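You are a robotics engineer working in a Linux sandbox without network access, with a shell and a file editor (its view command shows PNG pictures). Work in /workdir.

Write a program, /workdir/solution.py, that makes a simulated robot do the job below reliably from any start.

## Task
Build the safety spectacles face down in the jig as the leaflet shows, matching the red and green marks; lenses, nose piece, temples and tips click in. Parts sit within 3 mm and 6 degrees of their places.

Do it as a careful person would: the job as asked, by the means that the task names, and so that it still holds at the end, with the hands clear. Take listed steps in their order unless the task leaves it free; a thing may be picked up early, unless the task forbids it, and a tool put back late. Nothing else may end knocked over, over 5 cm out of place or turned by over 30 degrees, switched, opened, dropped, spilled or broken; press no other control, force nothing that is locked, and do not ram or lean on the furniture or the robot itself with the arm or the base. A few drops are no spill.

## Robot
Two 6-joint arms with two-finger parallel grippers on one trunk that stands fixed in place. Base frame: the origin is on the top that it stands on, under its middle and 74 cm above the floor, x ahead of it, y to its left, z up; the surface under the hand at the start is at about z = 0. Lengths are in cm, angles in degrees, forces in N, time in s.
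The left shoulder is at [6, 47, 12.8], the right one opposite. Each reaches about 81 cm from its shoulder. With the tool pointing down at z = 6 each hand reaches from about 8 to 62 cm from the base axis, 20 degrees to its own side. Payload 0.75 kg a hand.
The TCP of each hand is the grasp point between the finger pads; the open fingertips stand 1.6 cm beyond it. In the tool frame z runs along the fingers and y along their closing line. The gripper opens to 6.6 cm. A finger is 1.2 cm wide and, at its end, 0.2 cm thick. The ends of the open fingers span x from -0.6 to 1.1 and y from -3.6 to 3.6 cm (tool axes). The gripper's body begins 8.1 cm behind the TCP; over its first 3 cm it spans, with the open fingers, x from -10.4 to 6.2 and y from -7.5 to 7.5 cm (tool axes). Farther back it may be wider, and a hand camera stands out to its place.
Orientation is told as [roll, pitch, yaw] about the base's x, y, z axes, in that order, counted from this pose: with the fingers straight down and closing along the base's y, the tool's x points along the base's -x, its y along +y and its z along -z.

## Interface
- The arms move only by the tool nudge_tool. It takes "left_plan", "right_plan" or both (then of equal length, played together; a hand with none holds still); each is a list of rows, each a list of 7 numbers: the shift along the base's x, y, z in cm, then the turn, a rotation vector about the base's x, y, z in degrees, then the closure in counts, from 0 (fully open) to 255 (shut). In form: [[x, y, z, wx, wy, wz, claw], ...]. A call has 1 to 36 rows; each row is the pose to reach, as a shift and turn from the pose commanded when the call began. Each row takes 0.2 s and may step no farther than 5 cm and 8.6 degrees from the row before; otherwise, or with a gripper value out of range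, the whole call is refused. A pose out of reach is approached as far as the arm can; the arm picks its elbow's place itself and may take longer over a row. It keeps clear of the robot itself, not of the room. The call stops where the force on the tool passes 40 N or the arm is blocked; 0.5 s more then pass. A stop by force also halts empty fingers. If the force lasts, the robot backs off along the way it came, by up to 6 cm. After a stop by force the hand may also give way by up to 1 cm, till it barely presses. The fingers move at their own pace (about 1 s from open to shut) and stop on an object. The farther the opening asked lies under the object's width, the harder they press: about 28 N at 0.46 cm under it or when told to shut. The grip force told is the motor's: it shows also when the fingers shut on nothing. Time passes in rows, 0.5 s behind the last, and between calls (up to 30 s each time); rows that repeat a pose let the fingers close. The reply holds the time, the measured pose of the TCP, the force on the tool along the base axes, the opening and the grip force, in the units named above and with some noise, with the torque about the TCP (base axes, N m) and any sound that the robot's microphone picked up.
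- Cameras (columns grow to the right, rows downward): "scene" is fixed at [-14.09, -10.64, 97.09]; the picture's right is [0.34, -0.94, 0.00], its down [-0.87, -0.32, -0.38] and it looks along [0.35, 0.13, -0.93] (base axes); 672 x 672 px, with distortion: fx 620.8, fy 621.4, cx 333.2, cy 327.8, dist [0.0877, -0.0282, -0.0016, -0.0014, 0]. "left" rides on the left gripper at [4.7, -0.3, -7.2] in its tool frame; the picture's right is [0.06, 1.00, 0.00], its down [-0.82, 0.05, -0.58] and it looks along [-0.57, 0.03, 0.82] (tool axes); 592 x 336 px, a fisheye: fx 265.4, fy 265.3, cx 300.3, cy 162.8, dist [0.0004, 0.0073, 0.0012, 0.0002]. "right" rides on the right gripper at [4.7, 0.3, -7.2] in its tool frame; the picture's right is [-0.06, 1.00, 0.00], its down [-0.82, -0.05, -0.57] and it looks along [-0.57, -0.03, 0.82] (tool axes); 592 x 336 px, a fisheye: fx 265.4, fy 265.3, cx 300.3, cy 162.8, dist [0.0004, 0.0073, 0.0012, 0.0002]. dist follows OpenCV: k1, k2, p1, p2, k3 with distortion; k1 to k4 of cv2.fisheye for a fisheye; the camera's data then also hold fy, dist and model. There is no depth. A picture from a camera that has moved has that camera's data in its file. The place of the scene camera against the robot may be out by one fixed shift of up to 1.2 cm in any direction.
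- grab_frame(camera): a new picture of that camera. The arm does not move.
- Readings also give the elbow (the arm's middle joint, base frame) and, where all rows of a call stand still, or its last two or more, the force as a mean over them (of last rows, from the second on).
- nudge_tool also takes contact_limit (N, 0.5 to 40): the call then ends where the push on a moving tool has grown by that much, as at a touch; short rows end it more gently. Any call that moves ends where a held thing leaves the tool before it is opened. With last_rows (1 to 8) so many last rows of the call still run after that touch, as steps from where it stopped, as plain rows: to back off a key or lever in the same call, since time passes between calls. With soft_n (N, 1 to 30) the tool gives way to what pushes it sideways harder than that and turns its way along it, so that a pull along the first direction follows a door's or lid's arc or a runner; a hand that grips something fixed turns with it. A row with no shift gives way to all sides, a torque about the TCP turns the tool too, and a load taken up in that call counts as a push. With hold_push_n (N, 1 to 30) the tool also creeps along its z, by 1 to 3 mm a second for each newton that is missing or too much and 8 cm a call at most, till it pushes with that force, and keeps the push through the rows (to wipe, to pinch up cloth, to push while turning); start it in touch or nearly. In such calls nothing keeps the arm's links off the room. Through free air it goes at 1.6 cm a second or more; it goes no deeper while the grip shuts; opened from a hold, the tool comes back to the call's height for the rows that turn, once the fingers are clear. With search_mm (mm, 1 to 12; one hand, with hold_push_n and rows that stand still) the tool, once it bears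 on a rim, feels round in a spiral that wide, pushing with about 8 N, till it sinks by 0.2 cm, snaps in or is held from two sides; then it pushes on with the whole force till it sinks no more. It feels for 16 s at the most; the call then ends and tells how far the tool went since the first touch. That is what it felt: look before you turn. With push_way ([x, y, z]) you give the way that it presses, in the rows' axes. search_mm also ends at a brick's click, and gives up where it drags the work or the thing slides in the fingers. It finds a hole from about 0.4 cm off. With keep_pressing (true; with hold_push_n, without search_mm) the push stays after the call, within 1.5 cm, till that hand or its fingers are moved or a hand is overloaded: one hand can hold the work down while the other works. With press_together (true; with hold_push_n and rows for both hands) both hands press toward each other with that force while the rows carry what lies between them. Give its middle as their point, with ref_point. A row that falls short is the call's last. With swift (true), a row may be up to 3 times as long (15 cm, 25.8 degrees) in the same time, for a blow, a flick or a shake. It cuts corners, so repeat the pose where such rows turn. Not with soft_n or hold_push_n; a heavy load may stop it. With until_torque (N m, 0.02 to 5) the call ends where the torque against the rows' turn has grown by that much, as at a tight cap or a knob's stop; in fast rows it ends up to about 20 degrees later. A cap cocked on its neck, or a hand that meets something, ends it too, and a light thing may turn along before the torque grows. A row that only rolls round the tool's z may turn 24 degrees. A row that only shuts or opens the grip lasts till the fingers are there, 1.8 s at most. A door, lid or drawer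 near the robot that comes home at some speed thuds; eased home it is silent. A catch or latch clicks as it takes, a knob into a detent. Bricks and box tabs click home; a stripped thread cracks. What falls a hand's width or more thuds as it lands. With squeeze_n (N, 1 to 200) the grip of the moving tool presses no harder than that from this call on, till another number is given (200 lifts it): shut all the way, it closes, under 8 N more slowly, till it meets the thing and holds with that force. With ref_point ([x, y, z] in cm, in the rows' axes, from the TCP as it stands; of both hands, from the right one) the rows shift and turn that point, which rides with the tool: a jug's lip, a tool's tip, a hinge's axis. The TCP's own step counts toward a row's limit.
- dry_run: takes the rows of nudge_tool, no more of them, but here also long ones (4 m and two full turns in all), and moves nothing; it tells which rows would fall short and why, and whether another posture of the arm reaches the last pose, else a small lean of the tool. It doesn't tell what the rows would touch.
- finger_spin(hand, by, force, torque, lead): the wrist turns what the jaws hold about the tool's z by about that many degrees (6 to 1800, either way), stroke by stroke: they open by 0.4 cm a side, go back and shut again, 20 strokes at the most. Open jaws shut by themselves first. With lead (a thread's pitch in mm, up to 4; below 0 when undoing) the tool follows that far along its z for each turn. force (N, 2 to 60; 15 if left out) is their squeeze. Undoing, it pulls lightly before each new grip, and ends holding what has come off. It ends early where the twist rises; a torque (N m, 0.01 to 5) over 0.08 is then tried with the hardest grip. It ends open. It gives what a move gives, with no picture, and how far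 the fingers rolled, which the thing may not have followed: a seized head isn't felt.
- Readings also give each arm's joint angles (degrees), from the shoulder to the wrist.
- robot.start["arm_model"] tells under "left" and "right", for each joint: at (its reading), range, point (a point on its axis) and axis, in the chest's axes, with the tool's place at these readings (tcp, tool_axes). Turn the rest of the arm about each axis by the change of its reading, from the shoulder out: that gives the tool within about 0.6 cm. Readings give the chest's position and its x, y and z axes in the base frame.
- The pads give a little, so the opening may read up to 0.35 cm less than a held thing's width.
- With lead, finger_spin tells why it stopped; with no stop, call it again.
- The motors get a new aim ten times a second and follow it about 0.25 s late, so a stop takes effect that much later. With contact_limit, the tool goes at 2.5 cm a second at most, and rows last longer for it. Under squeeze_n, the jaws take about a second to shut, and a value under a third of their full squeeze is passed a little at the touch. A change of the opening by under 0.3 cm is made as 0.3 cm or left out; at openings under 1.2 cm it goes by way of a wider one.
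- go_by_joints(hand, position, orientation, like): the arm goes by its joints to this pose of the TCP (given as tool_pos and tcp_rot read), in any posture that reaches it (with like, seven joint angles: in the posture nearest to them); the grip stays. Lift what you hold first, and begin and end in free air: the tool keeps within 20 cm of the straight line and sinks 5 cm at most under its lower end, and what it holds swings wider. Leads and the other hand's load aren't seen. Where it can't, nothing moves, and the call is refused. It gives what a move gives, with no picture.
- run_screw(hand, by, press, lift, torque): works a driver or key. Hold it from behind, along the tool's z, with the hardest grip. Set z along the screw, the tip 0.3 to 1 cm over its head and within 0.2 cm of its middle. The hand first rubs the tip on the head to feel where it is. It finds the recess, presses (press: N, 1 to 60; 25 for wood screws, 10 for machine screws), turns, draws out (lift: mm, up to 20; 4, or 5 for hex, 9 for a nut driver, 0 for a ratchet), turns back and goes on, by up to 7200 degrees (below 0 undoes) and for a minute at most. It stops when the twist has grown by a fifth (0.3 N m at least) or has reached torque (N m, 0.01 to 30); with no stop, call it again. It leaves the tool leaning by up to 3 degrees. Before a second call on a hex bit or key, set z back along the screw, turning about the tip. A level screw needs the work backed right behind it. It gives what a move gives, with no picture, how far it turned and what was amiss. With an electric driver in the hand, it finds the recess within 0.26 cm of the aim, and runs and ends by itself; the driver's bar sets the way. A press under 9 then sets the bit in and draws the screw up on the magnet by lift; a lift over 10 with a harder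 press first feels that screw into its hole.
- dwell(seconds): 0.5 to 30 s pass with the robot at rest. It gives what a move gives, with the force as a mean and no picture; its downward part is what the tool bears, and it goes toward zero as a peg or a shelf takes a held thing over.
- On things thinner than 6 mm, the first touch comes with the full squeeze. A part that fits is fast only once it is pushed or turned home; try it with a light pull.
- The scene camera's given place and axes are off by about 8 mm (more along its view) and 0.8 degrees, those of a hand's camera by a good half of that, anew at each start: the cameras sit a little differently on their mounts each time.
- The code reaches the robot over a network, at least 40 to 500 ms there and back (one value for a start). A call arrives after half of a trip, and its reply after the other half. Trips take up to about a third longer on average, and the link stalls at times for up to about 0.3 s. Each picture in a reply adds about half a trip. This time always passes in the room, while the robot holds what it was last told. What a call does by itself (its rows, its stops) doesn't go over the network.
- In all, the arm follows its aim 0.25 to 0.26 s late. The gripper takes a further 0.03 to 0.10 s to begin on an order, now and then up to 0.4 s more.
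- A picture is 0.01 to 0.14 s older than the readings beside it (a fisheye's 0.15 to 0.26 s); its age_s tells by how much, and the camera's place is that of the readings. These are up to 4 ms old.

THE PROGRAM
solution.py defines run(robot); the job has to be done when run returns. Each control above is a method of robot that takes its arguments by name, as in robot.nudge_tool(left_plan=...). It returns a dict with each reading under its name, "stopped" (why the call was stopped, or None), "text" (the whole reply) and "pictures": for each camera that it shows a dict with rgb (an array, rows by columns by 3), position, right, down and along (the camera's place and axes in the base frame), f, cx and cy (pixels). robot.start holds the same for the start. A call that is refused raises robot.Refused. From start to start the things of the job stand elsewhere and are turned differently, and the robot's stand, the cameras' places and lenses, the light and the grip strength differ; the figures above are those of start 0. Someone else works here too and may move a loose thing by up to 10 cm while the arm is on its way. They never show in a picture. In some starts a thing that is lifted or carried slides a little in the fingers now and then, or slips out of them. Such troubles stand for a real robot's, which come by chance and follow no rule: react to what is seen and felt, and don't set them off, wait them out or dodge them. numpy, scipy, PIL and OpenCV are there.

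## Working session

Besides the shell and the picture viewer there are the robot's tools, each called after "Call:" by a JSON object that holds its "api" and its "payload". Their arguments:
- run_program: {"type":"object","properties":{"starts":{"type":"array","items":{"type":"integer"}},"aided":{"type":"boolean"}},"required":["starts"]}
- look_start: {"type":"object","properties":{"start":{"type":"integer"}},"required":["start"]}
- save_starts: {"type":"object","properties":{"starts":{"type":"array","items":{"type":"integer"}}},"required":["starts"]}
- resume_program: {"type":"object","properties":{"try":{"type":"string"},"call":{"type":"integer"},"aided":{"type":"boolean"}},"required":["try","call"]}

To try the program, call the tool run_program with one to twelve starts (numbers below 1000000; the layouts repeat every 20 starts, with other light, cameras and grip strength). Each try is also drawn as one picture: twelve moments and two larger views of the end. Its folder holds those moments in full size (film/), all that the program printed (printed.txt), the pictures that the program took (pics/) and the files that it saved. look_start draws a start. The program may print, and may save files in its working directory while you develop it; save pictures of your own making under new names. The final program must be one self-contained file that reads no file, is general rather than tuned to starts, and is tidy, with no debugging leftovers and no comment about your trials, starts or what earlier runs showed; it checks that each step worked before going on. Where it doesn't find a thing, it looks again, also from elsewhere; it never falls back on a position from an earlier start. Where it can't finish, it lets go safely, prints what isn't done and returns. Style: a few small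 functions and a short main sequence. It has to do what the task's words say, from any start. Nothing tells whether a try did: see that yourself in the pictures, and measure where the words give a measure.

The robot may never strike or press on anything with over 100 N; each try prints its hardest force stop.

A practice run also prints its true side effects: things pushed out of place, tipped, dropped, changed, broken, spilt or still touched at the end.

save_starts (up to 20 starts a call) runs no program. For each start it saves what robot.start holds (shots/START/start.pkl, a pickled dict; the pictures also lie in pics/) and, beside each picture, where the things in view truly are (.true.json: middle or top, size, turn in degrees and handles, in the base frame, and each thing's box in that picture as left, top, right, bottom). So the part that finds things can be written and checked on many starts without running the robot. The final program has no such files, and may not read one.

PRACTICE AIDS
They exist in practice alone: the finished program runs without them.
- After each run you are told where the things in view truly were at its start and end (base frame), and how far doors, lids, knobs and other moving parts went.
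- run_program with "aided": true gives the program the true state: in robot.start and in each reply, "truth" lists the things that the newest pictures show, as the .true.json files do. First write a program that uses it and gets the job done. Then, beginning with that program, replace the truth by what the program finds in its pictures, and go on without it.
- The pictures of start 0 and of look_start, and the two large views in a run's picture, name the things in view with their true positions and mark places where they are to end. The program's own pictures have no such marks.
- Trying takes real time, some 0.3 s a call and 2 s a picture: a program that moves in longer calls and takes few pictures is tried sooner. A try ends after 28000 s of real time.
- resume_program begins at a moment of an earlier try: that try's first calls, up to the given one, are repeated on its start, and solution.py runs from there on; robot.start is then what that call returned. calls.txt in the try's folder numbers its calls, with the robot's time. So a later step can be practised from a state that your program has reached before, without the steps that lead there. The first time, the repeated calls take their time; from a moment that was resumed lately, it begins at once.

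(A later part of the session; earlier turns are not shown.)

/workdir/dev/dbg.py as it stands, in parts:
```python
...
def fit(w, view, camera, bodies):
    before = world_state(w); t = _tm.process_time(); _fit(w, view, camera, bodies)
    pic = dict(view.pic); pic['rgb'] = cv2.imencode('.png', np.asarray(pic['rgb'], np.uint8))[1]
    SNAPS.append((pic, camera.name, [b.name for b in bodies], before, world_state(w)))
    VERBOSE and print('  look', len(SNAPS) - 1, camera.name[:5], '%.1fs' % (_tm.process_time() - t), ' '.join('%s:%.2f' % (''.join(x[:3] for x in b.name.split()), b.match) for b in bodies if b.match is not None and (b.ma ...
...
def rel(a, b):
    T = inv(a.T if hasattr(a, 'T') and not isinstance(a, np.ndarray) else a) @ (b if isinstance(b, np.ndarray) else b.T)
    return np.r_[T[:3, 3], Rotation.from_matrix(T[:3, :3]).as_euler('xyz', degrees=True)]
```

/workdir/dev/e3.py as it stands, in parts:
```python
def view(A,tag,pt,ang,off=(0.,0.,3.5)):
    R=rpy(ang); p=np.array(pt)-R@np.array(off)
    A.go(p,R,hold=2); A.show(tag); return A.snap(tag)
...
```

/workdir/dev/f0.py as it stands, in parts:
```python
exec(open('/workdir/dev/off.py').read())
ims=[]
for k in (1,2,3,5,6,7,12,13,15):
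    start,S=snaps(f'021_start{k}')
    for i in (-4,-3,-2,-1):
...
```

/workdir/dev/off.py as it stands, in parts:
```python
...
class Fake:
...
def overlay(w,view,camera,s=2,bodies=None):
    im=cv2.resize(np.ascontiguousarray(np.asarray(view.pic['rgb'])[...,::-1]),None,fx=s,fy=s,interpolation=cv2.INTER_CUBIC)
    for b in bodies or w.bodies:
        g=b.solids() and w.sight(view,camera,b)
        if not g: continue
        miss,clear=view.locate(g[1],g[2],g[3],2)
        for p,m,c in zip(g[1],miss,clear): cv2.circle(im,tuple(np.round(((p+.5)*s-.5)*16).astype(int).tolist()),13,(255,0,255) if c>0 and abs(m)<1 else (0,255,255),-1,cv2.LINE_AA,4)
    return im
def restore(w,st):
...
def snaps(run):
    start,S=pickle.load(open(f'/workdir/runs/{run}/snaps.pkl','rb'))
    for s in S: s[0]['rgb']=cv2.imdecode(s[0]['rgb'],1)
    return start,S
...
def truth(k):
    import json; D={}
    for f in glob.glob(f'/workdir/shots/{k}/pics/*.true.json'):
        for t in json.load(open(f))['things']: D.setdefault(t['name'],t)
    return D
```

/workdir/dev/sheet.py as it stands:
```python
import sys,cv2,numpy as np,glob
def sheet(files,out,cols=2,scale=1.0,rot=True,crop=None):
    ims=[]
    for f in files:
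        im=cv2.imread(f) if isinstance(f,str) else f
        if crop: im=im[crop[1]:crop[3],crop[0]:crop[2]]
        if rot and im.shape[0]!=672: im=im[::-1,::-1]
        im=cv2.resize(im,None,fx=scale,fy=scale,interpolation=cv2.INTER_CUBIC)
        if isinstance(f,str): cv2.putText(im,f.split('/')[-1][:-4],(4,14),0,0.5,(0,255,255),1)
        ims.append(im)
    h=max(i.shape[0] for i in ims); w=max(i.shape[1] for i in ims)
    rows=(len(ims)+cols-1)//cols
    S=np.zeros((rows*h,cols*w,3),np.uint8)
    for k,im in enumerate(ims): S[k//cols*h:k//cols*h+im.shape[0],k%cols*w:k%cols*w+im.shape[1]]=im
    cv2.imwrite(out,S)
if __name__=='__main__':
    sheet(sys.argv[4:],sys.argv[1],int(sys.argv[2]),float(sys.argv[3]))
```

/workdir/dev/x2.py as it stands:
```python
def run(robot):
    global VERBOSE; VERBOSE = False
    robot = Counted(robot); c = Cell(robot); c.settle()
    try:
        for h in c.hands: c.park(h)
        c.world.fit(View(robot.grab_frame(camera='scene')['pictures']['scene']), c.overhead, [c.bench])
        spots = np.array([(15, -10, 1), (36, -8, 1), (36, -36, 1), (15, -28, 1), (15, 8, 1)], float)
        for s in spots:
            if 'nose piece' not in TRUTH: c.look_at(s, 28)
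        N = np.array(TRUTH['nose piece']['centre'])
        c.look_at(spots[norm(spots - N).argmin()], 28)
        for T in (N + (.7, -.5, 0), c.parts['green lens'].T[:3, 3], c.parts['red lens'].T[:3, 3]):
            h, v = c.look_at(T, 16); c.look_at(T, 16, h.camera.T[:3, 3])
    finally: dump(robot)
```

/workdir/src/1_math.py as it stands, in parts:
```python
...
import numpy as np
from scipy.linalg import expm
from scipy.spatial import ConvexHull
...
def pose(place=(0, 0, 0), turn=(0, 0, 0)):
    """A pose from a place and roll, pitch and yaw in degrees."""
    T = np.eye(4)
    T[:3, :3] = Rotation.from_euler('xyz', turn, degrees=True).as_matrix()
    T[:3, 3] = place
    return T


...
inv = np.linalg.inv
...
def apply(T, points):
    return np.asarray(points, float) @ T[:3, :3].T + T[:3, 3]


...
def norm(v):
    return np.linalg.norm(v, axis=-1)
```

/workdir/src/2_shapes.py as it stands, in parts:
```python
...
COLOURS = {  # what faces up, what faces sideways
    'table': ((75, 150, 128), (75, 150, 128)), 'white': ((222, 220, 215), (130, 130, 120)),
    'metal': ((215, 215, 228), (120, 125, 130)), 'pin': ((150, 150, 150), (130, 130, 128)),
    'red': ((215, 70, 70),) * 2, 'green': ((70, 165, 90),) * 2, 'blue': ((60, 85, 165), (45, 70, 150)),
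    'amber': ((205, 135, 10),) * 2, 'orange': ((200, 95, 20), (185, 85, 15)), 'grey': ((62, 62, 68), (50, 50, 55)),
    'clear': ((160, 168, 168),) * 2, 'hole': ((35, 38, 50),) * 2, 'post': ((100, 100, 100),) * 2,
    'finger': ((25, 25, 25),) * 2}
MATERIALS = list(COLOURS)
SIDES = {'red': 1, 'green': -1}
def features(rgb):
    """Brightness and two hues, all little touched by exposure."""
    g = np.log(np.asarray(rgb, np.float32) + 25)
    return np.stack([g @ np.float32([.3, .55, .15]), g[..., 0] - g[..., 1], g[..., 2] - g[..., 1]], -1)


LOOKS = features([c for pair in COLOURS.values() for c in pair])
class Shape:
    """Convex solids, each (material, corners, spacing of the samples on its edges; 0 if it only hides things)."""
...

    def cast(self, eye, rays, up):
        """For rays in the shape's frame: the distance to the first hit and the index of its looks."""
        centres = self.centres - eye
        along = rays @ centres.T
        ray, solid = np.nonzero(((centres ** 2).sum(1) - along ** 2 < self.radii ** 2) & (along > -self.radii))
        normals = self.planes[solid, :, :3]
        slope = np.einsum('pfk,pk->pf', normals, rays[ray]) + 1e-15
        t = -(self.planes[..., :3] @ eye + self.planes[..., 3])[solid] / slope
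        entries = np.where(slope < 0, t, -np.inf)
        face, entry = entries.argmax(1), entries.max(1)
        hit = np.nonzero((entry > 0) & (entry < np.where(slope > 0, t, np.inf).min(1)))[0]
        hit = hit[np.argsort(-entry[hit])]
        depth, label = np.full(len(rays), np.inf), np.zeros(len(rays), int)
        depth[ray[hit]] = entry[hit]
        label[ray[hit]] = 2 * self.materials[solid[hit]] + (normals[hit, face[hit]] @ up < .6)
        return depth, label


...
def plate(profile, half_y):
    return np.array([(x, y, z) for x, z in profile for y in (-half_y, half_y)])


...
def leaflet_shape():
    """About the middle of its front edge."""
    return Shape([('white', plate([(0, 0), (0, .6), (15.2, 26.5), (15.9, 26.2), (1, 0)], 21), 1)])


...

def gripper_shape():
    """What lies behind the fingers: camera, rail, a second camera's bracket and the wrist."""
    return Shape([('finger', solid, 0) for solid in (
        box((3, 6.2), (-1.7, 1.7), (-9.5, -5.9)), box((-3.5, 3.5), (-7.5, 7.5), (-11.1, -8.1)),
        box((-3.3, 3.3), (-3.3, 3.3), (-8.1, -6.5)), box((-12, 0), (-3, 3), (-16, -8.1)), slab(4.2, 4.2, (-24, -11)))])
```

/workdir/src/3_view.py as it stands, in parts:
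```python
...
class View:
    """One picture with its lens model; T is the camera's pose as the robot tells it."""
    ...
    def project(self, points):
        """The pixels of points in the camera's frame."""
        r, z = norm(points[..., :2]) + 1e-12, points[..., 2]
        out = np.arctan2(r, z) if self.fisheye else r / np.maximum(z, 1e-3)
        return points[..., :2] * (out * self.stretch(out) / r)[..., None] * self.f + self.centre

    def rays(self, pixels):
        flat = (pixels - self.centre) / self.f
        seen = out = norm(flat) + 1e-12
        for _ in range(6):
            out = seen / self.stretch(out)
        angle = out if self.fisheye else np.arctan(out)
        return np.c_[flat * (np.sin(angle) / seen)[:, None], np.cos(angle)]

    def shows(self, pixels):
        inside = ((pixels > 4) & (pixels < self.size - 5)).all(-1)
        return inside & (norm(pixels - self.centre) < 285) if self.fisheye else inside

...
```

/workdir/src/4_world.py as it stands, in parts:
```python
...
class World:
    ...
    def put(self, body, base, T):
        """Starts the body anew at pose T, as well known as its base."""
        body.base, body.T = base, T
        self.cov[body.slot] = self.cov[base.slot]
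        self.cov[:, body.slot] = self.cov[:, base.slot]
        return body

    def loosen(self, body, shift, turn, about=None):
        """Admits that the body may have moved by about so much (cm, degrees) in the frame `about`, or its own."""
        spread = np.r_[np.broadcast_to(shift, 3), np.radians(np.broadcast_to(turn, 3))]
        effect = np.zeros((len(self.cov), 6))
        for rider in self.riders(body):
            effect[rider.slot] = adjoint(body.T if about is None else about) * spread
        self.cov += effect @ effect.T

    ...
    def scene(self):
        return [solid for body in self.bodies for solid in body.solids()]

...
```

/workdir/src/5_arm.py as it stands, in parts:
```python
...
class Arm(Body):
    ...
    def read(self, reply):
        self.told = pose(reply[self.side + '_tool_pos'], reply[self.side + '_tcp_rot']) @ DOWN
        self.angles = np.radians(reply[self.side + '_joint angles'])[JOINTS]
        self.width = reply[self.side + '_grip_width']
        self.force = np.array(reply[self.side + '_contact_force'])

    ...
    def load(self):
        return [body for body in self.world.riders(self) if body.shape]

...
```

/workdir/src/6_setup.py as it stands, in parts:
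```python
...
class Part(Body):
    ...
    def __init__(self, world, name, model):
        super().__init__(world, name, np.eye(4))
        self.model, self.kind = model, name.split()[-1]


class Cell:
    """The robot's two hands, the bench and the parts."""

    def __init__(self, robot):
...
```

View /tmp/a.png

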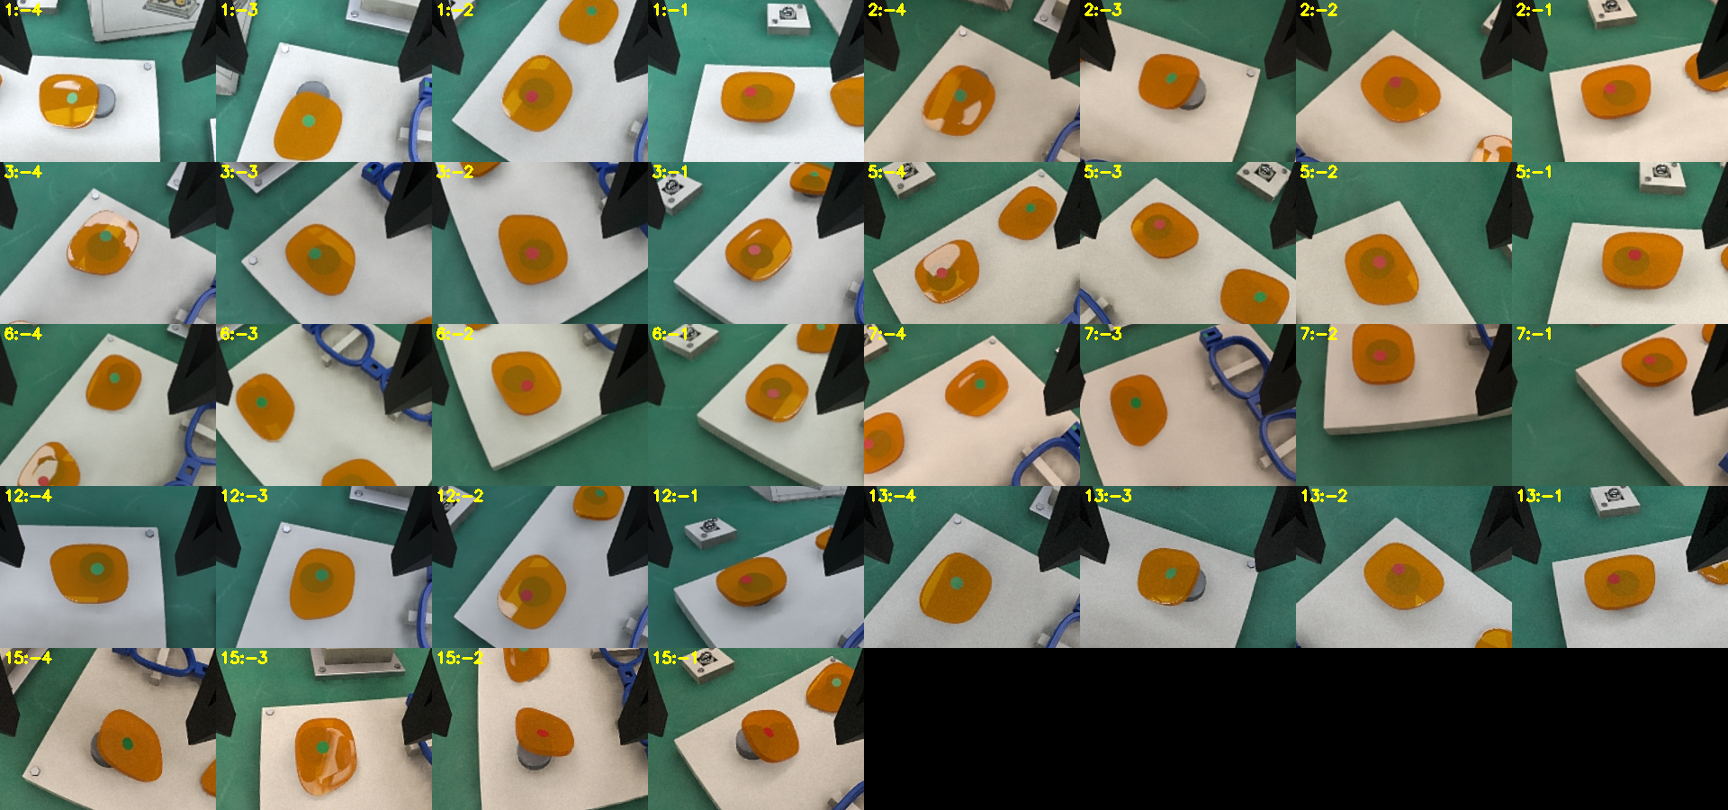

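```bash
cd /workdir && cat > dev/f1.py <<'E'
exec(open('/workdir/dev/off.py').read())
import collections,time
R=collections.defaultdict(list)
for k in (1,2,3,5,6,7,12,13,15):
    start,S=snaps(f'021_start{k}'); c=Cell(Fake(start))
    for i in (6,-7,-6,-5,-4,-3,-2,-1):
        pic,cam,names,b,a=S[i]; D=restore(c.world,a); v=View(pic); t=time.time()
        g=np.stack(np.meshgrid(np.arange(0,v.size[0],2),np.arange(0,v.size[1],2)),-1)
        depth,label=v.cast(c.world.scene(),D[cam].T,g.reshape(-1,2)); label=label.reshape(g.shape[:2]); t=time.time()-t
        F=features(v.rgb[::2,::2]); ok=v.shows(g)&np.isfinite(depth.reshape(label.shape))
        P=D[cam].T[:3,3]+(v.rays(g.reshape(-1,2))@D[cam].T[:3,:3].T)*np.minimum(depth,1e3)[:,None]; P=P.reshape(*label.shape,3)
        tab=ok&(label==0)&(P[...,0]>2)&(P[...,0]<50)&(abs(P[...,1])<45)
        off=np.median(F[tab],0)-LOOKS[0]
        R['off',v.fisheye].append(off)
        for l in np.unique(label):
            m=cv2.erode((ok&(label==l)).astype(np.uint8),np.ones((2,2)))>0
            if m.sum()>5: R[MATERIALS[l//2]+' '+'us'[l%2],v.fisheye].append(np.median(F[m],0)-off)
    print(k,t)
for key in sorted(R):
    A=np.array(R[key]); n=key[0].split()
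    print(key,len(A),np.median(A,0),(np.percentile(A,90,0)-np.percentile(A,10,0))/2.56, LOOKS[2*MATERIALS.index(n[0])+(n[1]=='s')] if len(n)>1 else '')
E
python dev/f1.py
```

```text
1 0.17735576629638672
2 0.18171048164367676
3 0.18847894668579102
5 0.1783149242401123
6 0.19009780883789062
7 0.1958458423614502
12 0.2725818157196045
13 0.20076227188110352
15 0.19002461433410645
('amber s', True) 20 [ 4.92  0.41 -1.21] [0.08 0.02 0.19] [ 4.96  0.36 -1.52]
('amber u', False) 9 [ 4.97  0.33 -1.1 ] [0.04 0.04 0.23] [ 4.96  0.36 -1.52]
('amber u', True) 40 [ 4.99  0.39 -1.4 ] [0.05 0.04 0.23] [ 4.96  0.36 -1.52]
('blue s', False) 9 [ 4.89 -0.14  0.17] [0.1  0.06 0.03] [ 4.55 -0.31  0.61]
('blue s', True) 49 [ 4.5  -0.3   0.44] [0.21 0.11 0.14] [ 4.55 -0.31  0.61]
('blue u', False) 8 [ 5.02 -0.19  0.33] [0.08 0.03 0.05] [ 4.71 -0.26  0.55]
('blue u', True) 38 [ 4.85 -0.29  0.49] [0.15 0.08 0.1 ] [ 4.71 -0.26  0.55]
('clear s', False) 7 [ 5.34 -0.09 -0.  ] [0.03 0.02 0.01] [ 5.25 -0.04  0.  ]
('clear s', True) 26 [ 5.35 -0.08 -0.  ] [0.08 0.02 0.01] [ 5.25 -0.04  0.  ]
('clear u', False) 4 [ 5.38 -0.08 -0.01] [0.02 0.   0.01] [ 5.25 -0.04  0.  ]
('clear u', True) 12 [ 5.44 -0.09  0.01] [0.05 0.03 0.01] [ 5.25 -0.04  0.  ]
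('finger s', False) 9 [ 4.65 -0.13 -0.04] [0.15 0.05 0.03] [3.91 0.   0.  ]
('finger s', True) 63 [ 4.06 -0.09 -0.02] [0.05 0.03 0.02] [3.91 0.   0.  ]
('finger u', False) 9 [ 4.62 -0.09 -0.02] [0.12 0.05 0.02] [3.91 0.   0.  ]
('finger u', True) 41 [ 4.49 -0.08 -0.01] [0.36 0.05 0.02] [3.91 0.   0.  ]
('green s', False) 1 [ 4.67 -0.78 -0.39] [0. 0. 0.] [ 4.96 -0.69 -0.5 ]
('green s', True) 5 [ 4.63 -0.75 -0.47] [0.05 0.13 0.07] [ 4.96 -0.69 -0.5 ]
('green u', False) 6 [ 5.23 -0.39 -0.28] [0.02 0.05 0.04] [ 4.96 -0.69 -0.5 ]
('green u', True) 31 [ 5.06 -0.6  -0.46] [0.07 0.44 0.42] [ 4.96 -0.69 -0.5 ]
('hole u', True) 29 [ 3.98 -0.23  0.54] [0.3  0.09 0.16] [ 4.15 -0.05  0.17]
('metal s', False) 1 [ 4.6  -0.46 -0.12] [0. 0. 0.] [ 5.01 -0.03  0.03]
('metal s', True) 44 [ 4.7  -0.3  -0.05] [0.15 0.07 0.02] [ 5.01 -0.03  0.03]
('metal u', False) 9 [ 5.69 -0.08  0.03] [0.2  0.02 0.02] [5.49 0.   0.05]
('metal u', True) 52 [ 5.42 -0.06  0.02] [0.15 0.03 0.01] [5.49 0.   0.05]
('off', False) 9 [-0.33  0.08 -0.05] [0.07 0.03 0.03] 
('off', True) 63 [-0.25  0.07 -0.03] [0.08 0.05 0.05] 
('orange s', False) 9 [ 4.82  0.55 -0.66] [0.05 0.02 0.07] [ 4.74  0.65 -1.01]
('orange s', True) 16 [ 4.74  0.54 -0.67] [0.12 0.05 0.1 ] [ 4.74  0.65 -1.01]
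('orange u', False) 1 [ 5.28  0.29 -0.29] [0. 0. 0.] [ 4.83  0.63 -0.98]
('orange u', True) 5 [ 5.15  0.35 -0.54] [0.08 0.06 0.11] [ 4.83  0.63 -0.98]
('pin s', False) 1 [ 5.16 -0.05 -0.05] [0. 0. 0.] [ 5.04  0.   -0.01]
('pin s', True) 21 [ 5.04 -0.05 -0.04] [0.08 0.02 0.01] [ 5.04  0.   -0.01]
('pin u', True) 5 [ 5.44 -0.07  0.01] [0.09 0.02 0.01] [5.16 0.   0.  ]
('post s', True) 18 [ 4.89 -0.07 -0.01] [0.1  0.19 0.58] [4.83 0.   0.  ]
('post u', True) 19 [ 4.95  0.3  -0.91] [0.13 0.17 0.55] [4.83 0.   0.  ]
('red s', True) 7 [ 4.54  0.71 -0.04] [0.06 0.17 0.02] [4.83 0.93 0.  ]
('red u', False) 7 [ 5.14  0.49 -0.02] [0.06 0.09 0.01] [4.83 0.93 0.  ]
('red u', True) 28 [ 4.93  0.75 -0.05] [0.11 0.19 0.47] [4.83 0.93 0.  ]
('table s', False) 1 [ 5.31 -0.13 -0.1 ] [0. 0. 0.] [ 4.98 -0.56 -0.13]
('table u', False) 9 [ 4.97 -0.54 -0.13] [0.04 0.03 0.  ] [ 4.98 -0.56 -0.13]
('table u', True) 63 [ 4.97 -0.56 -0.14] [0.01 0.01 0.  ] [ 4.98 -0.56 -0.13]
('white s', False) 9 [ 5.5  -0.06 -0.04] [0.04 0.01 0.01] [ 5.03  0.   -0.07]
('white s', True) 62 [ 5.42 -0.04 -0.04] [0.21 0.04 0.02] [ 5.03  0.   -0.07]
('white u', False) 9 [ 5.66 -0.06 -0.02] [0.03 0.02 0.01] [ 5.5   0.01 -0.02]
('white u', True) 63 [ 5.62 -0.04 -0.02] [0.04 0.03 0.01] [ 5.5   0.01 -0.02]
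```

```bash
cd /workdir && python - <<'E'
import re
s=open('src/2_shapes.py').read()
s=s.replace('''    def cast(self, eye, rays, up):
        """For rays''','''    def fill(self, random):
        """Points spread through the shape, and their materials."""
        points = random.uniform(self.wire.min(0), self.wire.max(0), (12000, 3))
        materials = np.full(len(points), -1)
        for planes, material in zip(self.planes, self.materials):
            materials[(points @ planes[:, :3].T + planes[:, 3]).max(1) < 0] = material
        return points[materials >= 0][:1200], materials[materials >= 0][:1200]

    def cast(self, eye, rays, up):
        """For rays''')
s=s.replace("\n\n\n\ndef gripper_shape","\n\n\ndef gripper_shape")
open('src/2_shapes.py','w').write(s)
E
cat > src/4b_find.py <<'E'


# ---------------------------------------------------------------- loose parts

SORTS = ['table', 'white', 'clear', 'grey', 'blue', 'amber', 'orange', 'red', 'green']


class Patch:
    """A patch of a part's colour in a picture, as a coarse map that outlines can be tried on."""
    CELLS = 44

    def __init__(self, view, eye, place, radius, own, marked, hidden):
        self.view, self.eye, self.place = view, eye, place
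        self.pixel = np.argwhere(own).mean(0)[::-1]
        self.area = own.sum() * (norm(place - eye[:3, 3]) / view.f[0]) ** 2
        self.cell = 2.5 * radius * view.f[0] / norm(place - eye[:3, 3]) / self.CELLS
        side = int(self.CELLS * self.cell) + 1
        self.own, self.marked, self.hidden = (
            cv2.resize(cv2.getRectSubPix(np.float32(m), (side, side), self.pixel), (self.CELLS,) * 2,
                       interpolation=cv2.INTER_AREA).ravel() for m in (own, marked, hidden))
        self.cell = side / self.CELLS

    def ray(self, offset=0):
        return self.eye[:3, :3] @ self.view.rays(self.pixel[None] + offset * self.cell)[0]

    def agreement(self, points, marks, offsets):
        """For each set of points, laid on the patch with that offset: how well it covers just the patch (1: fully)."""
        pixels = self.view.project(apply(inv(self.eye), points))
        cells = (pixels - pixels.mean(1, keepdims=True)) / self.cell + offsets[:, None] + self.CELLS / 2
        cells = cells.astype(int).clip(0, self.CELLS - 1) @ [1, self.CELLS]
        covered = np.zeros((len(points), self.CELLS ** 2), np.float32)
        np.put_along_axis(covered, cells, 1, 1)
        cover = covered @ (self.own - (1 - self.own) * (1 - self.hidden)) / self.own.sum()
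        return cover + .1 * self.marked[cells[:, marks]].sum(1) / max(1, marks.sum())


def patches(world, view, camera, part):
    """What the picture shows in the part's colours and about its size, and no known thing accounts for."""
    pixels = np.indices(view.size)[:, ::2, ::2].T
    depth, label = (cv2.resize(np.float32(a).reshape(pixels.shape[:2]), view.size, interpolation=cv2.INTER_NEAREST)
                    for a in view.cast(world.scene(), camera.T, pixels.reshape(-1, 2)))
    known, looks = {m: label // 2 == i for i, m in enumerate(MATERIALS)}, features(view.rgb)
    mat = looks[known['table'] & (depth < 1e3) & (looks[..., 1] < -.3)]
    looks += LOOKS[0] - (np.median(mat, 0) if len(mat) else LOOKS[0])
    sort = np.array([norm((looks - LOOKS[2 * MATERIALS.index(m)]) * (.6, 1, .7)) for m in SORTS]).argmin(0)
    shown = {m: sort == i for i, m in enumerate(SORTS)}
    shown['green'] |= shown['table']
    alike = {'amber': ['amber', 'orange'], 'orange': ['orange', 'amber', 'red']}.get(part.material, [part.material])
    mask = np.any([shown[m] for m in alike], 0)
    taken = np.any([known[m] for m in alike] + [known[m] for m in ('finger', 'post', 'hole') if part.material == 'grey'], 0)
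    mask = cv2.morphologyEx(np.uint8(mask & ~binary_dilation(taken, iterations=3)), cv2.MORPH_OPEN, np.ones((3, 3)))
    count, blobs, stats, middles = cv2.connectedComponentsWithStats(cv2.morphologyEx(mask, cv2.MORPH_CLOSE, np.ones((3, 3))))
    for k in range(1, count):
        ray = camera.T[:3, :3] @ view.rays(middles[k:k + 1])[0]
        far = np.median(depth[blobs == k]) - .7
        place = camera.T[:3, 3] + ray * min(far, 1e3)
        area = stats[k, 4] * (far / view.f[0]) ** 2
        if part.areas[0] < area < part.areas[1] and -6 < place[0] < 58 and abs(place[1]) < 56 and place[2] < 6:
            own = blobs == k
            if part.kind == 'lens':
                own = cv2.fillConvexPoly(np.uint8(own), cv2.convexHull(np.argwhere(own)[:, ::-1]), 1) > 0
            yield Patch(view, camera.T, place, part.radius, own, own & shown.get(part.name.split()[0], False),
                        (depth < far - part.radius / 2) | taken)


def crossing(eyes, rays):
    """The point of the last ray that lies nearest to the others."""
    across = np.eye(3) - rays[:, :, None] * rays[:, None]
    point = np.linalg.solve(across.sum(0), np.einsum('nij,nj->i', across, eyes))
    return eyes[-1] + rays[-1] * (rays[-1] @ (point - eyes[-1]))


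def recognise(part, seen, random):
    """The pose in which the part's outline best covers the patches seen of it, and how well."""
    points, materials = part.model.fill(random)
    middle, marks = points.mean(0), np.isin(materials, [MATERIALS.index(m) for m in SIDES])
    eyes = np.array([patch.eye[:3, 3] for patch in seen])
    place = crossing(eyes, np.array([patch.ray() for patch in seen]))

    def rate(turns, offsets):
        moved = (points - middle) @ turns.as_matrix().transpose(0, 2, 1) + place
        return (np.mean([patch.agreement(moved, marks, offsets[:, i]) for i, patch in enumerate(seen)], 0)
                + .02 * turns.as_matrix()[:, 2, 2])

    turns, offsets = Rotation.random(3000, random), np.zeros((3000, len(seen), 2))
    best = np.argsort(-rate(turns, offsets))[:60]
    for spread in (1, .7, .5, .35, .25, .15):
        fresh = np.arange(len(best) * 16) % 16 > 0
        turns, offsets = turns[np.repeat(best, 16)], offsets[np.repeat(best, 16)]
        turns = Rotation.from_rotvec(random.normal(0, .14 * spread, (len(fresh), 3)) * fresh[:, None]) * turns
        offsets = offsets + random.normal(0, spread, offsets.shape) * fresh[:, None, None]
        scores = rate(turns, offsets)
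        best = scores.reshape(-1, 16).argmax(1) + np.arange(0, len(fresh), 16)
        best = best[np.argsort(-scores[best])[:int(.7 * len(best))]]
    T = pose(crossing(eyes, np.array([patch.ray(offset) for patch, offset in zip(seen, offsets[best[0]])])))
    T[:3, :3] = turns[best[0]].as_matrix()
    return T @ pose(-middle), scores[best[0]]
E
sed -i 's/^from scipy.linalg import expm/from scipy.linalg import expm\nfrom scipy.ndimage import binary_dilation/' src/1_math.py
python - <<'E'
s=open('/workdir/src/6_setup.py').read()
s=s.replace('''        self.model, self.kind = model, name.split()[-1]
''','''        self.model, self.kind = model, name.split()[-1]
        self.material, self.areas = {'frame': ('blue', (6, 45)), 'lens': ('amber', (5, 26)), 'nose': ('grey', (1.2, 8)),
                                     'temple': ('blue', (1, 11)), 'shield': ('clear', (1.5, 14)),
                                     'tip': ('orange', (1, 8))}[self.kind]
        self.radius = norm(np.ptp(model.wire, axis=0)) / 2
''')
open('/workdir/src/6_setup.py','w').write(s)
E
ls src; python -c "
import glob;print(sorted(glob.glob('/workdir/src/*.py')))"; cd src; echo *.py; cd ..
cat > dev/f2.py <<'E'
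exec(open('/workdir/dev/off.py').read())
import time
ims=[]
name=sys.argv[1]; idx={'nose':(-6,-5),'green lens':(-4,-3),'red lens':(-2,-1)}[name]
for k in (1,2,3,5,6,7,12,13,15):
    start,S=snaps(f'021_start{k}'); c=Cell(Fake(start)); part=c.parts[name]; seen=[]; t=time.time()
    TR=pickle.load(open(f'/workdir/runs/021_start{k}/truth.pkl','rb'))[{'nose':'nose piece','green lens':'green-dot lens','red lens':'red-dot lens'}[name]]
    for i in (6,-7)[:2*(name=='nose')]+idx:
        pic,cam,names,b,a=S[i]; D=restore(c.world,a); v=View(pic); part.shape=None
        P=list(patches(c.world,v,D[cam],part)); print(k,i,[(p.place.round(1).tolist(),round(p.area,1)) for p in P])
        if i in idx and P: seen.append(min(P,key=lambda p:norm(p.place-TR['centre'])))
    if len(seen)<2: continue
    T,score=recognise(part,seen,c.world.random); c.world.put(part,c.bench,T).shape=part.model; c.world.loosen(part,.25,4)
    c.world.fit(v,D[cam],[part]); mid=apply(part.T,(part.model.wire.min(0)+part.model.wire.max(0))/2)
    print('   ->',rel(np.eye(4),T),'%.2f'%score,rel(T,part),'match %.2f'%part.match,mid-TR['centre'],TR['tilt'],'%.1f'%np.degrees(np.arccos(part.T[2,2])),'%.1fs'%(time.time()-t))
    for i,p in zip(idx,seen):
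        D[cam].T=p.eye; im=overlay(c.world,p.view,D[cam],3,[part]); ims.append(cv2.getRectSubPix(im,(240,240),tuple(p.pixel*3))[::-1,::-1].copy())
sheet(ims,'/tmp/a.png',6,1.,rot=False)
E
python dev/f2.py nose
```

```text
1_math.py
2_shapes.py
3_view.py
4_world.py
4b_find.py
5_arm.py
6_setup.py
['/workdir/src/1_math.py', '/workdir/src/2_shapes.py', '/workdir/src/3_view.py', '/workdir/src/4_world.py', '/workdir/src/4b_find.py', '/workdir/src/5_arm.py', '/workdir/src/6_setup.py']
1_math.py 2_shapes.py 3_view.py 4_world.py 4b_find.py 5_arm.py 6_setup.py
1 6 [([52.4, -5.0, 5.7], np.float64(2.2)), ([51.6, -1.3, 5.7], np.float64(1.4)), ([48.7, 8.6, 3.9], np.float64(1.5)), ([42.9, 47.0, 0.6], np.float64(2.5))]
1 -7 [([48.6, 8.8, 4.1], np.float64(4.8))]
1 -6 [([25.4, -0.4, 0.7], np.float64(5.2))]
1 -5 [([52.2, -6.3, 4.8], np.float64(5.2))]
  look 0 left  0.5s nos:0.22
   -> [ 26.66   3.13  11.95 -87.24 -18.45  65.32] -0.71 [-0.84 -0.24  0.74 14.9  -2.11  9.  ] match 0.22 [ 0.12  2.32 10.81] 6 73.0 3.9s
2 6 [([47.4, -28.2, 5.2], np.float64(1.6)), ([43.0, -44.8, 0.2], np.float64(5.4)), ([46.6, -25.2, 4.9], np.float64(3.0)), ([46.0, -21.5, 4.9], np.float64(1.9)), ([43.5, -11.7, 3.3], np.float64(1.8))]
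2 -7 [([42.8, -44.1, 0.5], np.float64(3.0)), ([47.5, -26.8, 5.0], np.float64(5.3)), ([46.7, -22.1, 5.1], np.float64(1.8))]
2 -6 [([35.7, -38.3, 0.8], np.float64(1.9)), ([42.8, -44.4, 0.6], np.float64(2.4)), ([56.1, -26.7, 0.5], np.float64(4.0))]
2 -5 [([43.0, -44.2, 0.5], np.float64(3.1)), ([37.7, -38.3, 1.1], np.float64(2.8))]
  look 1 right 0.5s nos:0.44
   -> [  43.71  -43.56   -0.26 -155.17   48.21   45.77] 0.36 [-0.05 -0.02  0.05  0.01  0.37 -0.23] match 0.44 [ 0.2  -0.1  -0.62] 14 127.6 4.0s
3 6 [([47.3, -23.1, 5.6], np.float64(2.2)), ([47.8, -19.6, 5.3], np.float64(2.8)), ([48.5, -16.0, 5.3], np.float64(2.3)), ([49.9, -5.7, 3.8], np.float64(2.1)), ([-5.3, 41.9, 0.6], np.float64(1.6))]
3 -7 [([34.0, -34.6, 0.7], np.float64(7.6)), ([47.7, -20.6, 5.2], np.float64(1.3))]
3 -6 [([56.0, -23.7, 1.0], np.float64(4.0))]
3 -5 [([45.0, -27.4, 1.0], np.float64(1.2))]
  look 2 right 0.0s Traceback (most recent call last):
  File "/workdir/dev/f2.py", line 15, in <module>
    print('   ->',rel(np.eye(4),T),'%.2f'%score,rel(T,part),'match %.2f'%part.match,mid-TR['centre'],TR['tilt'],'%.1f'%np.degrees(np.arccos(part.T[2,2])),'%.1fs'%(time.time()-t))
                                                            ~~~~~~~~~~~~^~~~~~~~~~~
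TypeError: must be real number, not NoneType
```

```bash
cd /workdir && cat > dev/f3.py <<'E'
exec(open('/workdir/dev/off.py').read())
ims=[]
for k in (1,2,3,5,6,7,12,13,15):
    start,S=snaps(f'021_start{k}'); c=Cell(Fake(start))
    TR=pickle.load(open(f'/workdir/runs/021_start{k}/truth.pkl','rb'))['nose piece']
    for i in (6,-6,-5):
        pic,cam,names,b,a=S[i]; D=restore(c.world,a); view=View(pic)
        looks=features(view.rgb); mat=looks[(looks[...,1]<-.3)&(looks[...,2]<.1)]; looks+=LOOKS[0]-np.median(mat,0)
        p=view.project(apply(inv(D[cam].T),TR['centre']))
        L=cv2.getRectSubPix(looks,(70,70),tuple(p)); rgb=cv2.getRectSubPix(view.rgb,(70,70),tuple(p))
        sort=np.array([norm((L - LOOKS[2 * MATERIALS.index(m)]) * (.6, 1, .7)) for m in SORTS]).argmin(0)
        cl=np.array([COLOURS[m][0] for m in SORTS])[sort]
        ch=np.clip((L[...,1]+.7)*300,0,255)[...,None].repeat(3,2)
        ims.append(np.hstack([np.clip(rgb*1.3,0,255),cl,ch])[...,::-1].astype(np.uint8))
sheet(ims,'/tmp/a.png',3,2.2,rot=False)
E
python dev/f3.py
```

```text
(no output)
```

View /tmp/a.png

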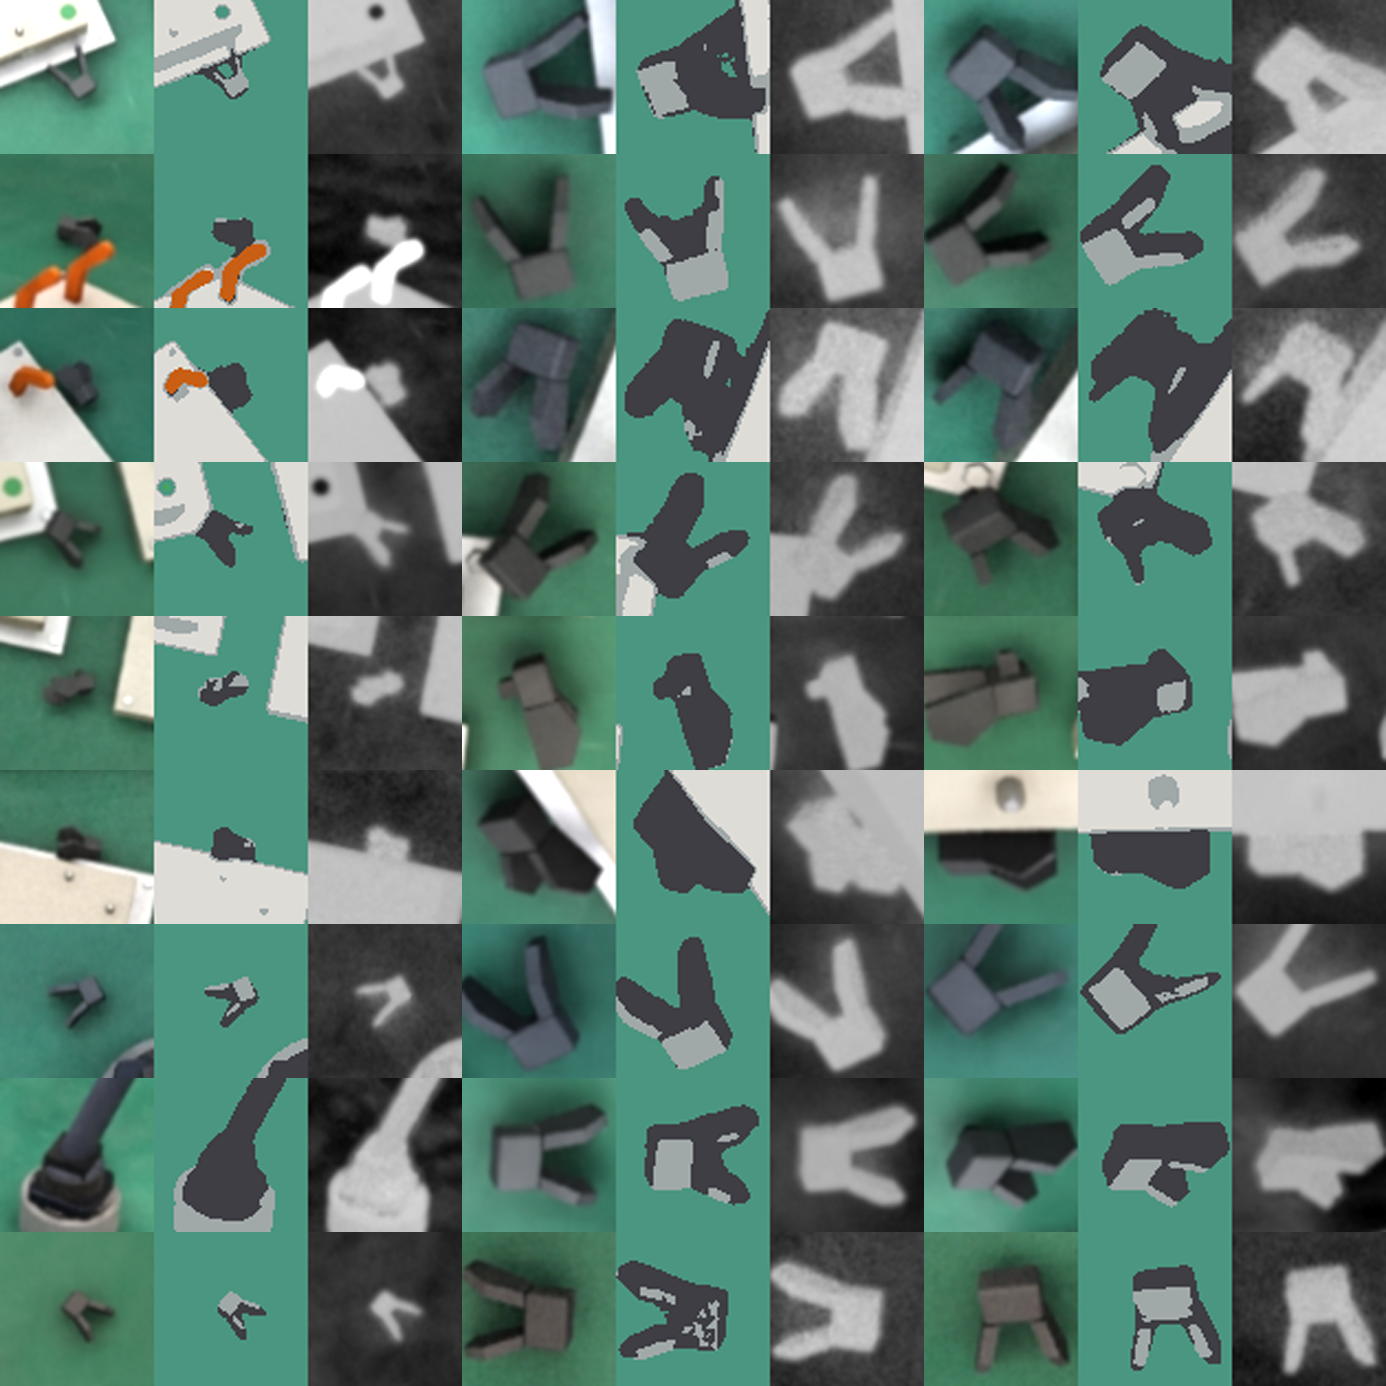

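```bash
cd /workdir && python - <<'E'
s=open('src/4b_find.py').read()
s=s.replace('''SORTS = ['table', 'white', 'clear', 'grey', 'blue', 'amber', 'orange', 'red', 'green']
''','''RANGES = {  # of the features, once a picture is balanced on the table's mat
    'blue': ((0, -1, .22), (6, .1, 2)), 'amber': ((4.3, .05, -3), (6, 1, -.45)), 'orange': ((4.2, .2, -2), (6, 1, -.3)),
    'grey': ((0, -.26, -.25), (5.15, .12, .22)), 'clear': ((5, -.38, -.15), (5.5, .1, .15)),
    'red': ((4.3, .3, -.4), (6, 2, .4)), 'green': ((4.4, -2, -1), (6, -.2, .1))}
ALIKE = {'blue': ['blue'], 'amber': ['amber', 'orange'], 'orange': ['amber', 'orange', 'red'],
         'grey': ['grey', 'finger', 'post', 'pin', 'hole'], 'clear': ['clear', 'metal', 'post', 'pin']}
''')
a=s.index('def patches'); b=s.index('def crossing')
s=s[:a]+'''def patches(world, view, camera, part):
    """What the picture shows in the part's colours and of about its size, and no known thing accounts for."""
    pixels = np.indices(view.size)[:, ::2, ::2].T
    depth, label = (cv2.resize(np.float32(a).reshape(pixels.shape[:2]), view.size, interpolation=cv2.INTER_NEAREST)
                    for a in view.cast(world.scene(), camera.T, pixels.reshape(-1, 2)))
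    taken = np.isin(label // 2, [MATERIALS.index(m) for m in ALIKE[part.material] + ['print']])
    taken = binary_dilation(taken | (label % 2 == 1) & (part.material in ('grey', 'clear')), iterations=2)
    looks = features(view.rgb)
    mat = looks[(label == 0) & (depth < np.inf) & (looks[..., 1] < -.3)]
    looks += LOOKS[0] - (np.median(mat, 0) if len(mat) else LOOKS[0])
    shown = {material: cv2.inRange(looks, *limits) > 0 for material, limits in RANGES.items()}
    mask = binary_opening(shown[part.material] & ~taken, np.ones((2, 2)))
    count, blobs = cv2.connectedComponents(np.uint8(binary_dilation(mask, iterations=2)))
    for own in (mask & (blobs == k) for k in range(1, count)):
        if part.kind == 'lens':
            own = cv2.fillConvexPoly(np.uint8(own), cv2.convexHull(np.argwhere(own)[:, ::-1]), 1) > 0
        far = min(np.median(depth[own]), 1e3) - .7
        place = apply(camera.T, far * view.rays(np.argwhere(own).mean(0)[None, ::-1])[0])
        marks = {colour: own & shown[colour] for colour in SIDES}
        if part.kind == 'lens' and max(marks, key=lambda colour: marks[colour].sum()) != part.colour:
            continue
        if part.areas[0] < own.sum() * (far / view.f[0]) ** 2 < part.areas[1] and (abs(place - (26, 0, 0)) < (32, 56, 6)).all():
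            yield Patch(view, camera.T, place, part.radius, own, shown.get(part.colour, own),
                        (depth < far - part.radius / 2) | taken)


'''+s[b:]
open('src/4b_find.py','w').write(s)
s=open('src/1_math.py').read().replace('import binary_dilation','import binary_dilation, binary_opening'); open('src/1_math.py','w').write(s)
s=open('src/2_shapes.py').read()
s=s.replace("""'finger': ((25, 25, 25),) * 2}""","""'finger': ((25, 25, 25),) * 2, 'print': ((222, 220, 215), (130, 130, 120))}""").replace("Shape([('white', plate([(0, 0), (0, .6)","Shape([('print', plate([(0, 0), (0, .6)")
open('src/2_shapes.py','w').write(s)
s=open('src/6_setup.py').read()
s=s.replace("self.model, self.kind = model, name.split()[-1]","self.model, self.colour, self.kind = model, name.split()[0], name.split()[-1]")
open('src/6_setup.py','w').write(s)
E
sed -i 's/^import time/import time; VERBOSE=False/; s/round(p.area,1)/round(float(p.area),1)/; s/%part.match/%(part.match or 0)/' dev/f2.py; python dev/f2.py nose
```

```text
1 6 [([49.2, 34.6, 0.6], 1.4), ([46.7, 34.2, 0.6], 1.7), ([24.6, -0.4, 0.6], 3.1), ([42.7, 46.4, 0.5], 3.5), ([38.1, 48.9, 0.6], 1.5)]
1 -7 []
1 -6 [([46.7, 5.8, 0.4], 2.5), ([25.0, -0.6, 0.6], 5.6)]
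1 -5 [([26.9, 8.6, 1.4], 1.8), ([24.8, -0.6, 0.6], 3.8)]
   -> [  23.94   -0.47    0.88   -5.32  -10.88 -173.15] 0.78 [-0.11 -0.08  0.02  1.06  0.86  0.86] match 0.52 [0.21 0.11 0.03] 6 10.9 3.4s
2 6 [([43.4, -45.0, 0.2], 4.3), ([47.4, 24.5, 0.6], 6.2)]
2 -7 [([43.3, -43.8, 0.5], 4.4), ([52.3, -31.9, 0.5], 2.7)]
2 -6 [([43.3, -43.9, 0.5], 4.4)]
2 -5 [([43.2, -43.6, 0.4], 4.8)]
   -> [ 43.98 -43.29   0.5   -2.24 -12.03  33.75] 0.84 [ 0.05 -0.04 -0.04  7.62 -1.44  3.65] match 0.61 [ 0.59  0.08 -0.14] 14 14.1 3.1s
3 6 [([34.1, -34.9, 0.5], 7.1), ([49.5, 29.0, 0.5], 2.4), ([46.9, 28.9, 0.6], 1.8), ([-5.2, 42.0, 0.7], 1.6)]
3 -7 [([34.0, -34.8, 0.7], 6.1)]
3 -6 [([34.1, -34.8, 0.6], 6.3)]
3 -5 [([34.0, -34.7, 0.5], 4.1)]
   -> [ 33.31 -34.43   0.21 -42.47   5.2  177.74] 0.77 [-0.02 -0.03  0.07  1.67 -0.15  0.92] match 0.51 [ 0.21 -0.04 -0.32] 38 41.0 3.1s
5 6 [([39.7, 34.6, 0.5], 1.9), ([26.5, 26.5, 3.7], 1.3), ([15.8, -3.9, 0.7], 3.4)]
5 -7 [([15.6, -3.4, 0.7], 4.3)]
5 -6 [([15.6, -3.7, 0.6], 4.8)]
5 -5 [([18.8, 15.7, 3.2], 7.8), ([30.7, -23.7, 0.3], 5.7), ([10.9, 25.2, 0.3], 3.5), ([15.4, -4.0, 0.6], 4.4)]
   -> [ 16.22  -3.27   1.45  -3.24 -40.57  46.7 ] 0.80 [0.02 0.   0.04 1.62 3.82 0.75] match 0.85 [0.13 0.21 0.06] 34 36.8 3.3s
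6 6 [([39.8, 19.9, 0.5], 1.5), ([37.9, 18.8, 0.5], 2.7), ([26.5, 11.4, 3.7], 1.7), ([18.5, 13.2, 1.9], 1.5), ([14.3, -19.3, 0.6], 4.5)]
6 -7 [([47.4, -32.2, 0.2], 1.6), ([13.9, -18.9, 0.7], 4.6), ([1.8, 10.8, 0.5], 1.3), ([39.0, 18.2, 0.5], 4.3)]
6 -6 [([13.7, -19.1, 0.6], 4.4), ([-2.3, 15.8, 0.4], 3.7)]
6 -5 [([27.7, -37.7, 1.8], 3.2), ([13.5, -19.3, 0.6], 5.6)]
   -> [ 14.62 -19.96   1.04  88.13  10.59 -62.42] 0.83 [-0.05  0.08 -0.04  3.17 -2.2  -0.65] match 0.93 [-0.11  0.63  0.2 ] 90 90.8 3.3s
7 6 [([49.4, 34.1, 0.5], 1.5), ([46.8, 33.5, 0.5], 1.4), ([36.9, 1.9, 0.6], 5.5)]
7 -7 [([36.8, 2.2, 0.6], 5.2), ([48.7, 32.3, 0.5], 3.2)]
7 -6 [([47.3, -15.9, 0.4], 2.3), ([36.9, 2.2, 0.6], 6.0), ([48.5, 33.2, 0.4], 3.9)]
7 -5 [([28.9, 15.2, 3.3], 4.7), ([30.1, -20.8, 1.9], 6.2), ([37.3, 1.9, 0.5], 4.2)]
   -> [ 36.52   0.92   0.7  -43.     6.87 -86.36] 0.85 [-0.1   0.02 -0.09  1.26  3.41  0.32] match 0.75 [ 0.01 -0.01  0.08] 38 42.9 4.2s
12 6 [([43.5, 49.9, 0.5], 2.6), ([39.6, 28.9, 0.5], 1.4), ([37.1, 28.7, 0.5], 2.0), ([8.9, 4.5, 0.6], 4.0), ([-5.7, -3.6, 0.7], 3.6)]
12 -7 [([7.8, 3.9, 0.5], 4.9), ([20.6, -13.6, 1.8], 7.3)]
12 -6 [([16.4, 7.1, 1.5], 1.5), ([8.1, 4.3, 0.5], 5.4), ([-1.7, -12.0, 0.5], 2.5)]
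12 -5 [([8.0, 4.5, 0.7], 3.9)]
   -> [  8.28   3.84   0.58  -0.5  -11.11 -66.68] 0.84 [ 0.08 -0.09  0.69 -7.05 -3.09 -1.49] match 0.50 [-0.74 -0.    0.64] 14 15.9 4.2s
13 6 [([-2.3, -8.3, 0.3], 2.3), ([42.2, 25.0, 0.3], 3.3), ([21.9, 25.8, 1.7], 1.4)]
13 -7 [([2.5, -10.9, 0.7], 2.7), ([30.8, 15.6, 3.4], 1.7)]
13 -6 [([16.3, -31.6, 0.3], 3.4), ([2.7, -10.5, 0.7], 4.9)]
13 -5 [([15.7, -23.8, 0.3], 4.6), ([19.3, -22.1, 1.8], 2.8), ([2.7, -9.9, 0.4], 5.6), ([5.8, 18.1, 0.3], 1.5)]
   -> [  3.44 -11.12   0.89   1.02 -16.56 -36.26] 0.84 [-0.05  0.   -0.1   0.82  2.27 -0.24] match 0.81 [-0.18  0.08  0.14] 14 14.4 4.0s
15 6 [([-5.9, -44.8, 0.5], 7.3), ([15.3, 7.6, 0.6], 3.9), ([48.6, 34.2, 0.6], 1.5), ([32.2, 38.9, 2.1], 2.1)]
15 -7 [([15.2, 7.6, 0.6], 4.6)]
15 -6 [([15.2, 7.6, 0.7], 4.9)]
15 -5 [([15.4, 7.4, 0.6], 4.0)]
   -> [ 16.1    7.31   0.18   2.23 -16.14 -10.35] 0.82 [ 0.37  0.01  0.48 -1.36  0.78 -0.97] match 0.72 [-0.36 -0.25  0.09] 14 15.4 3.7s
```

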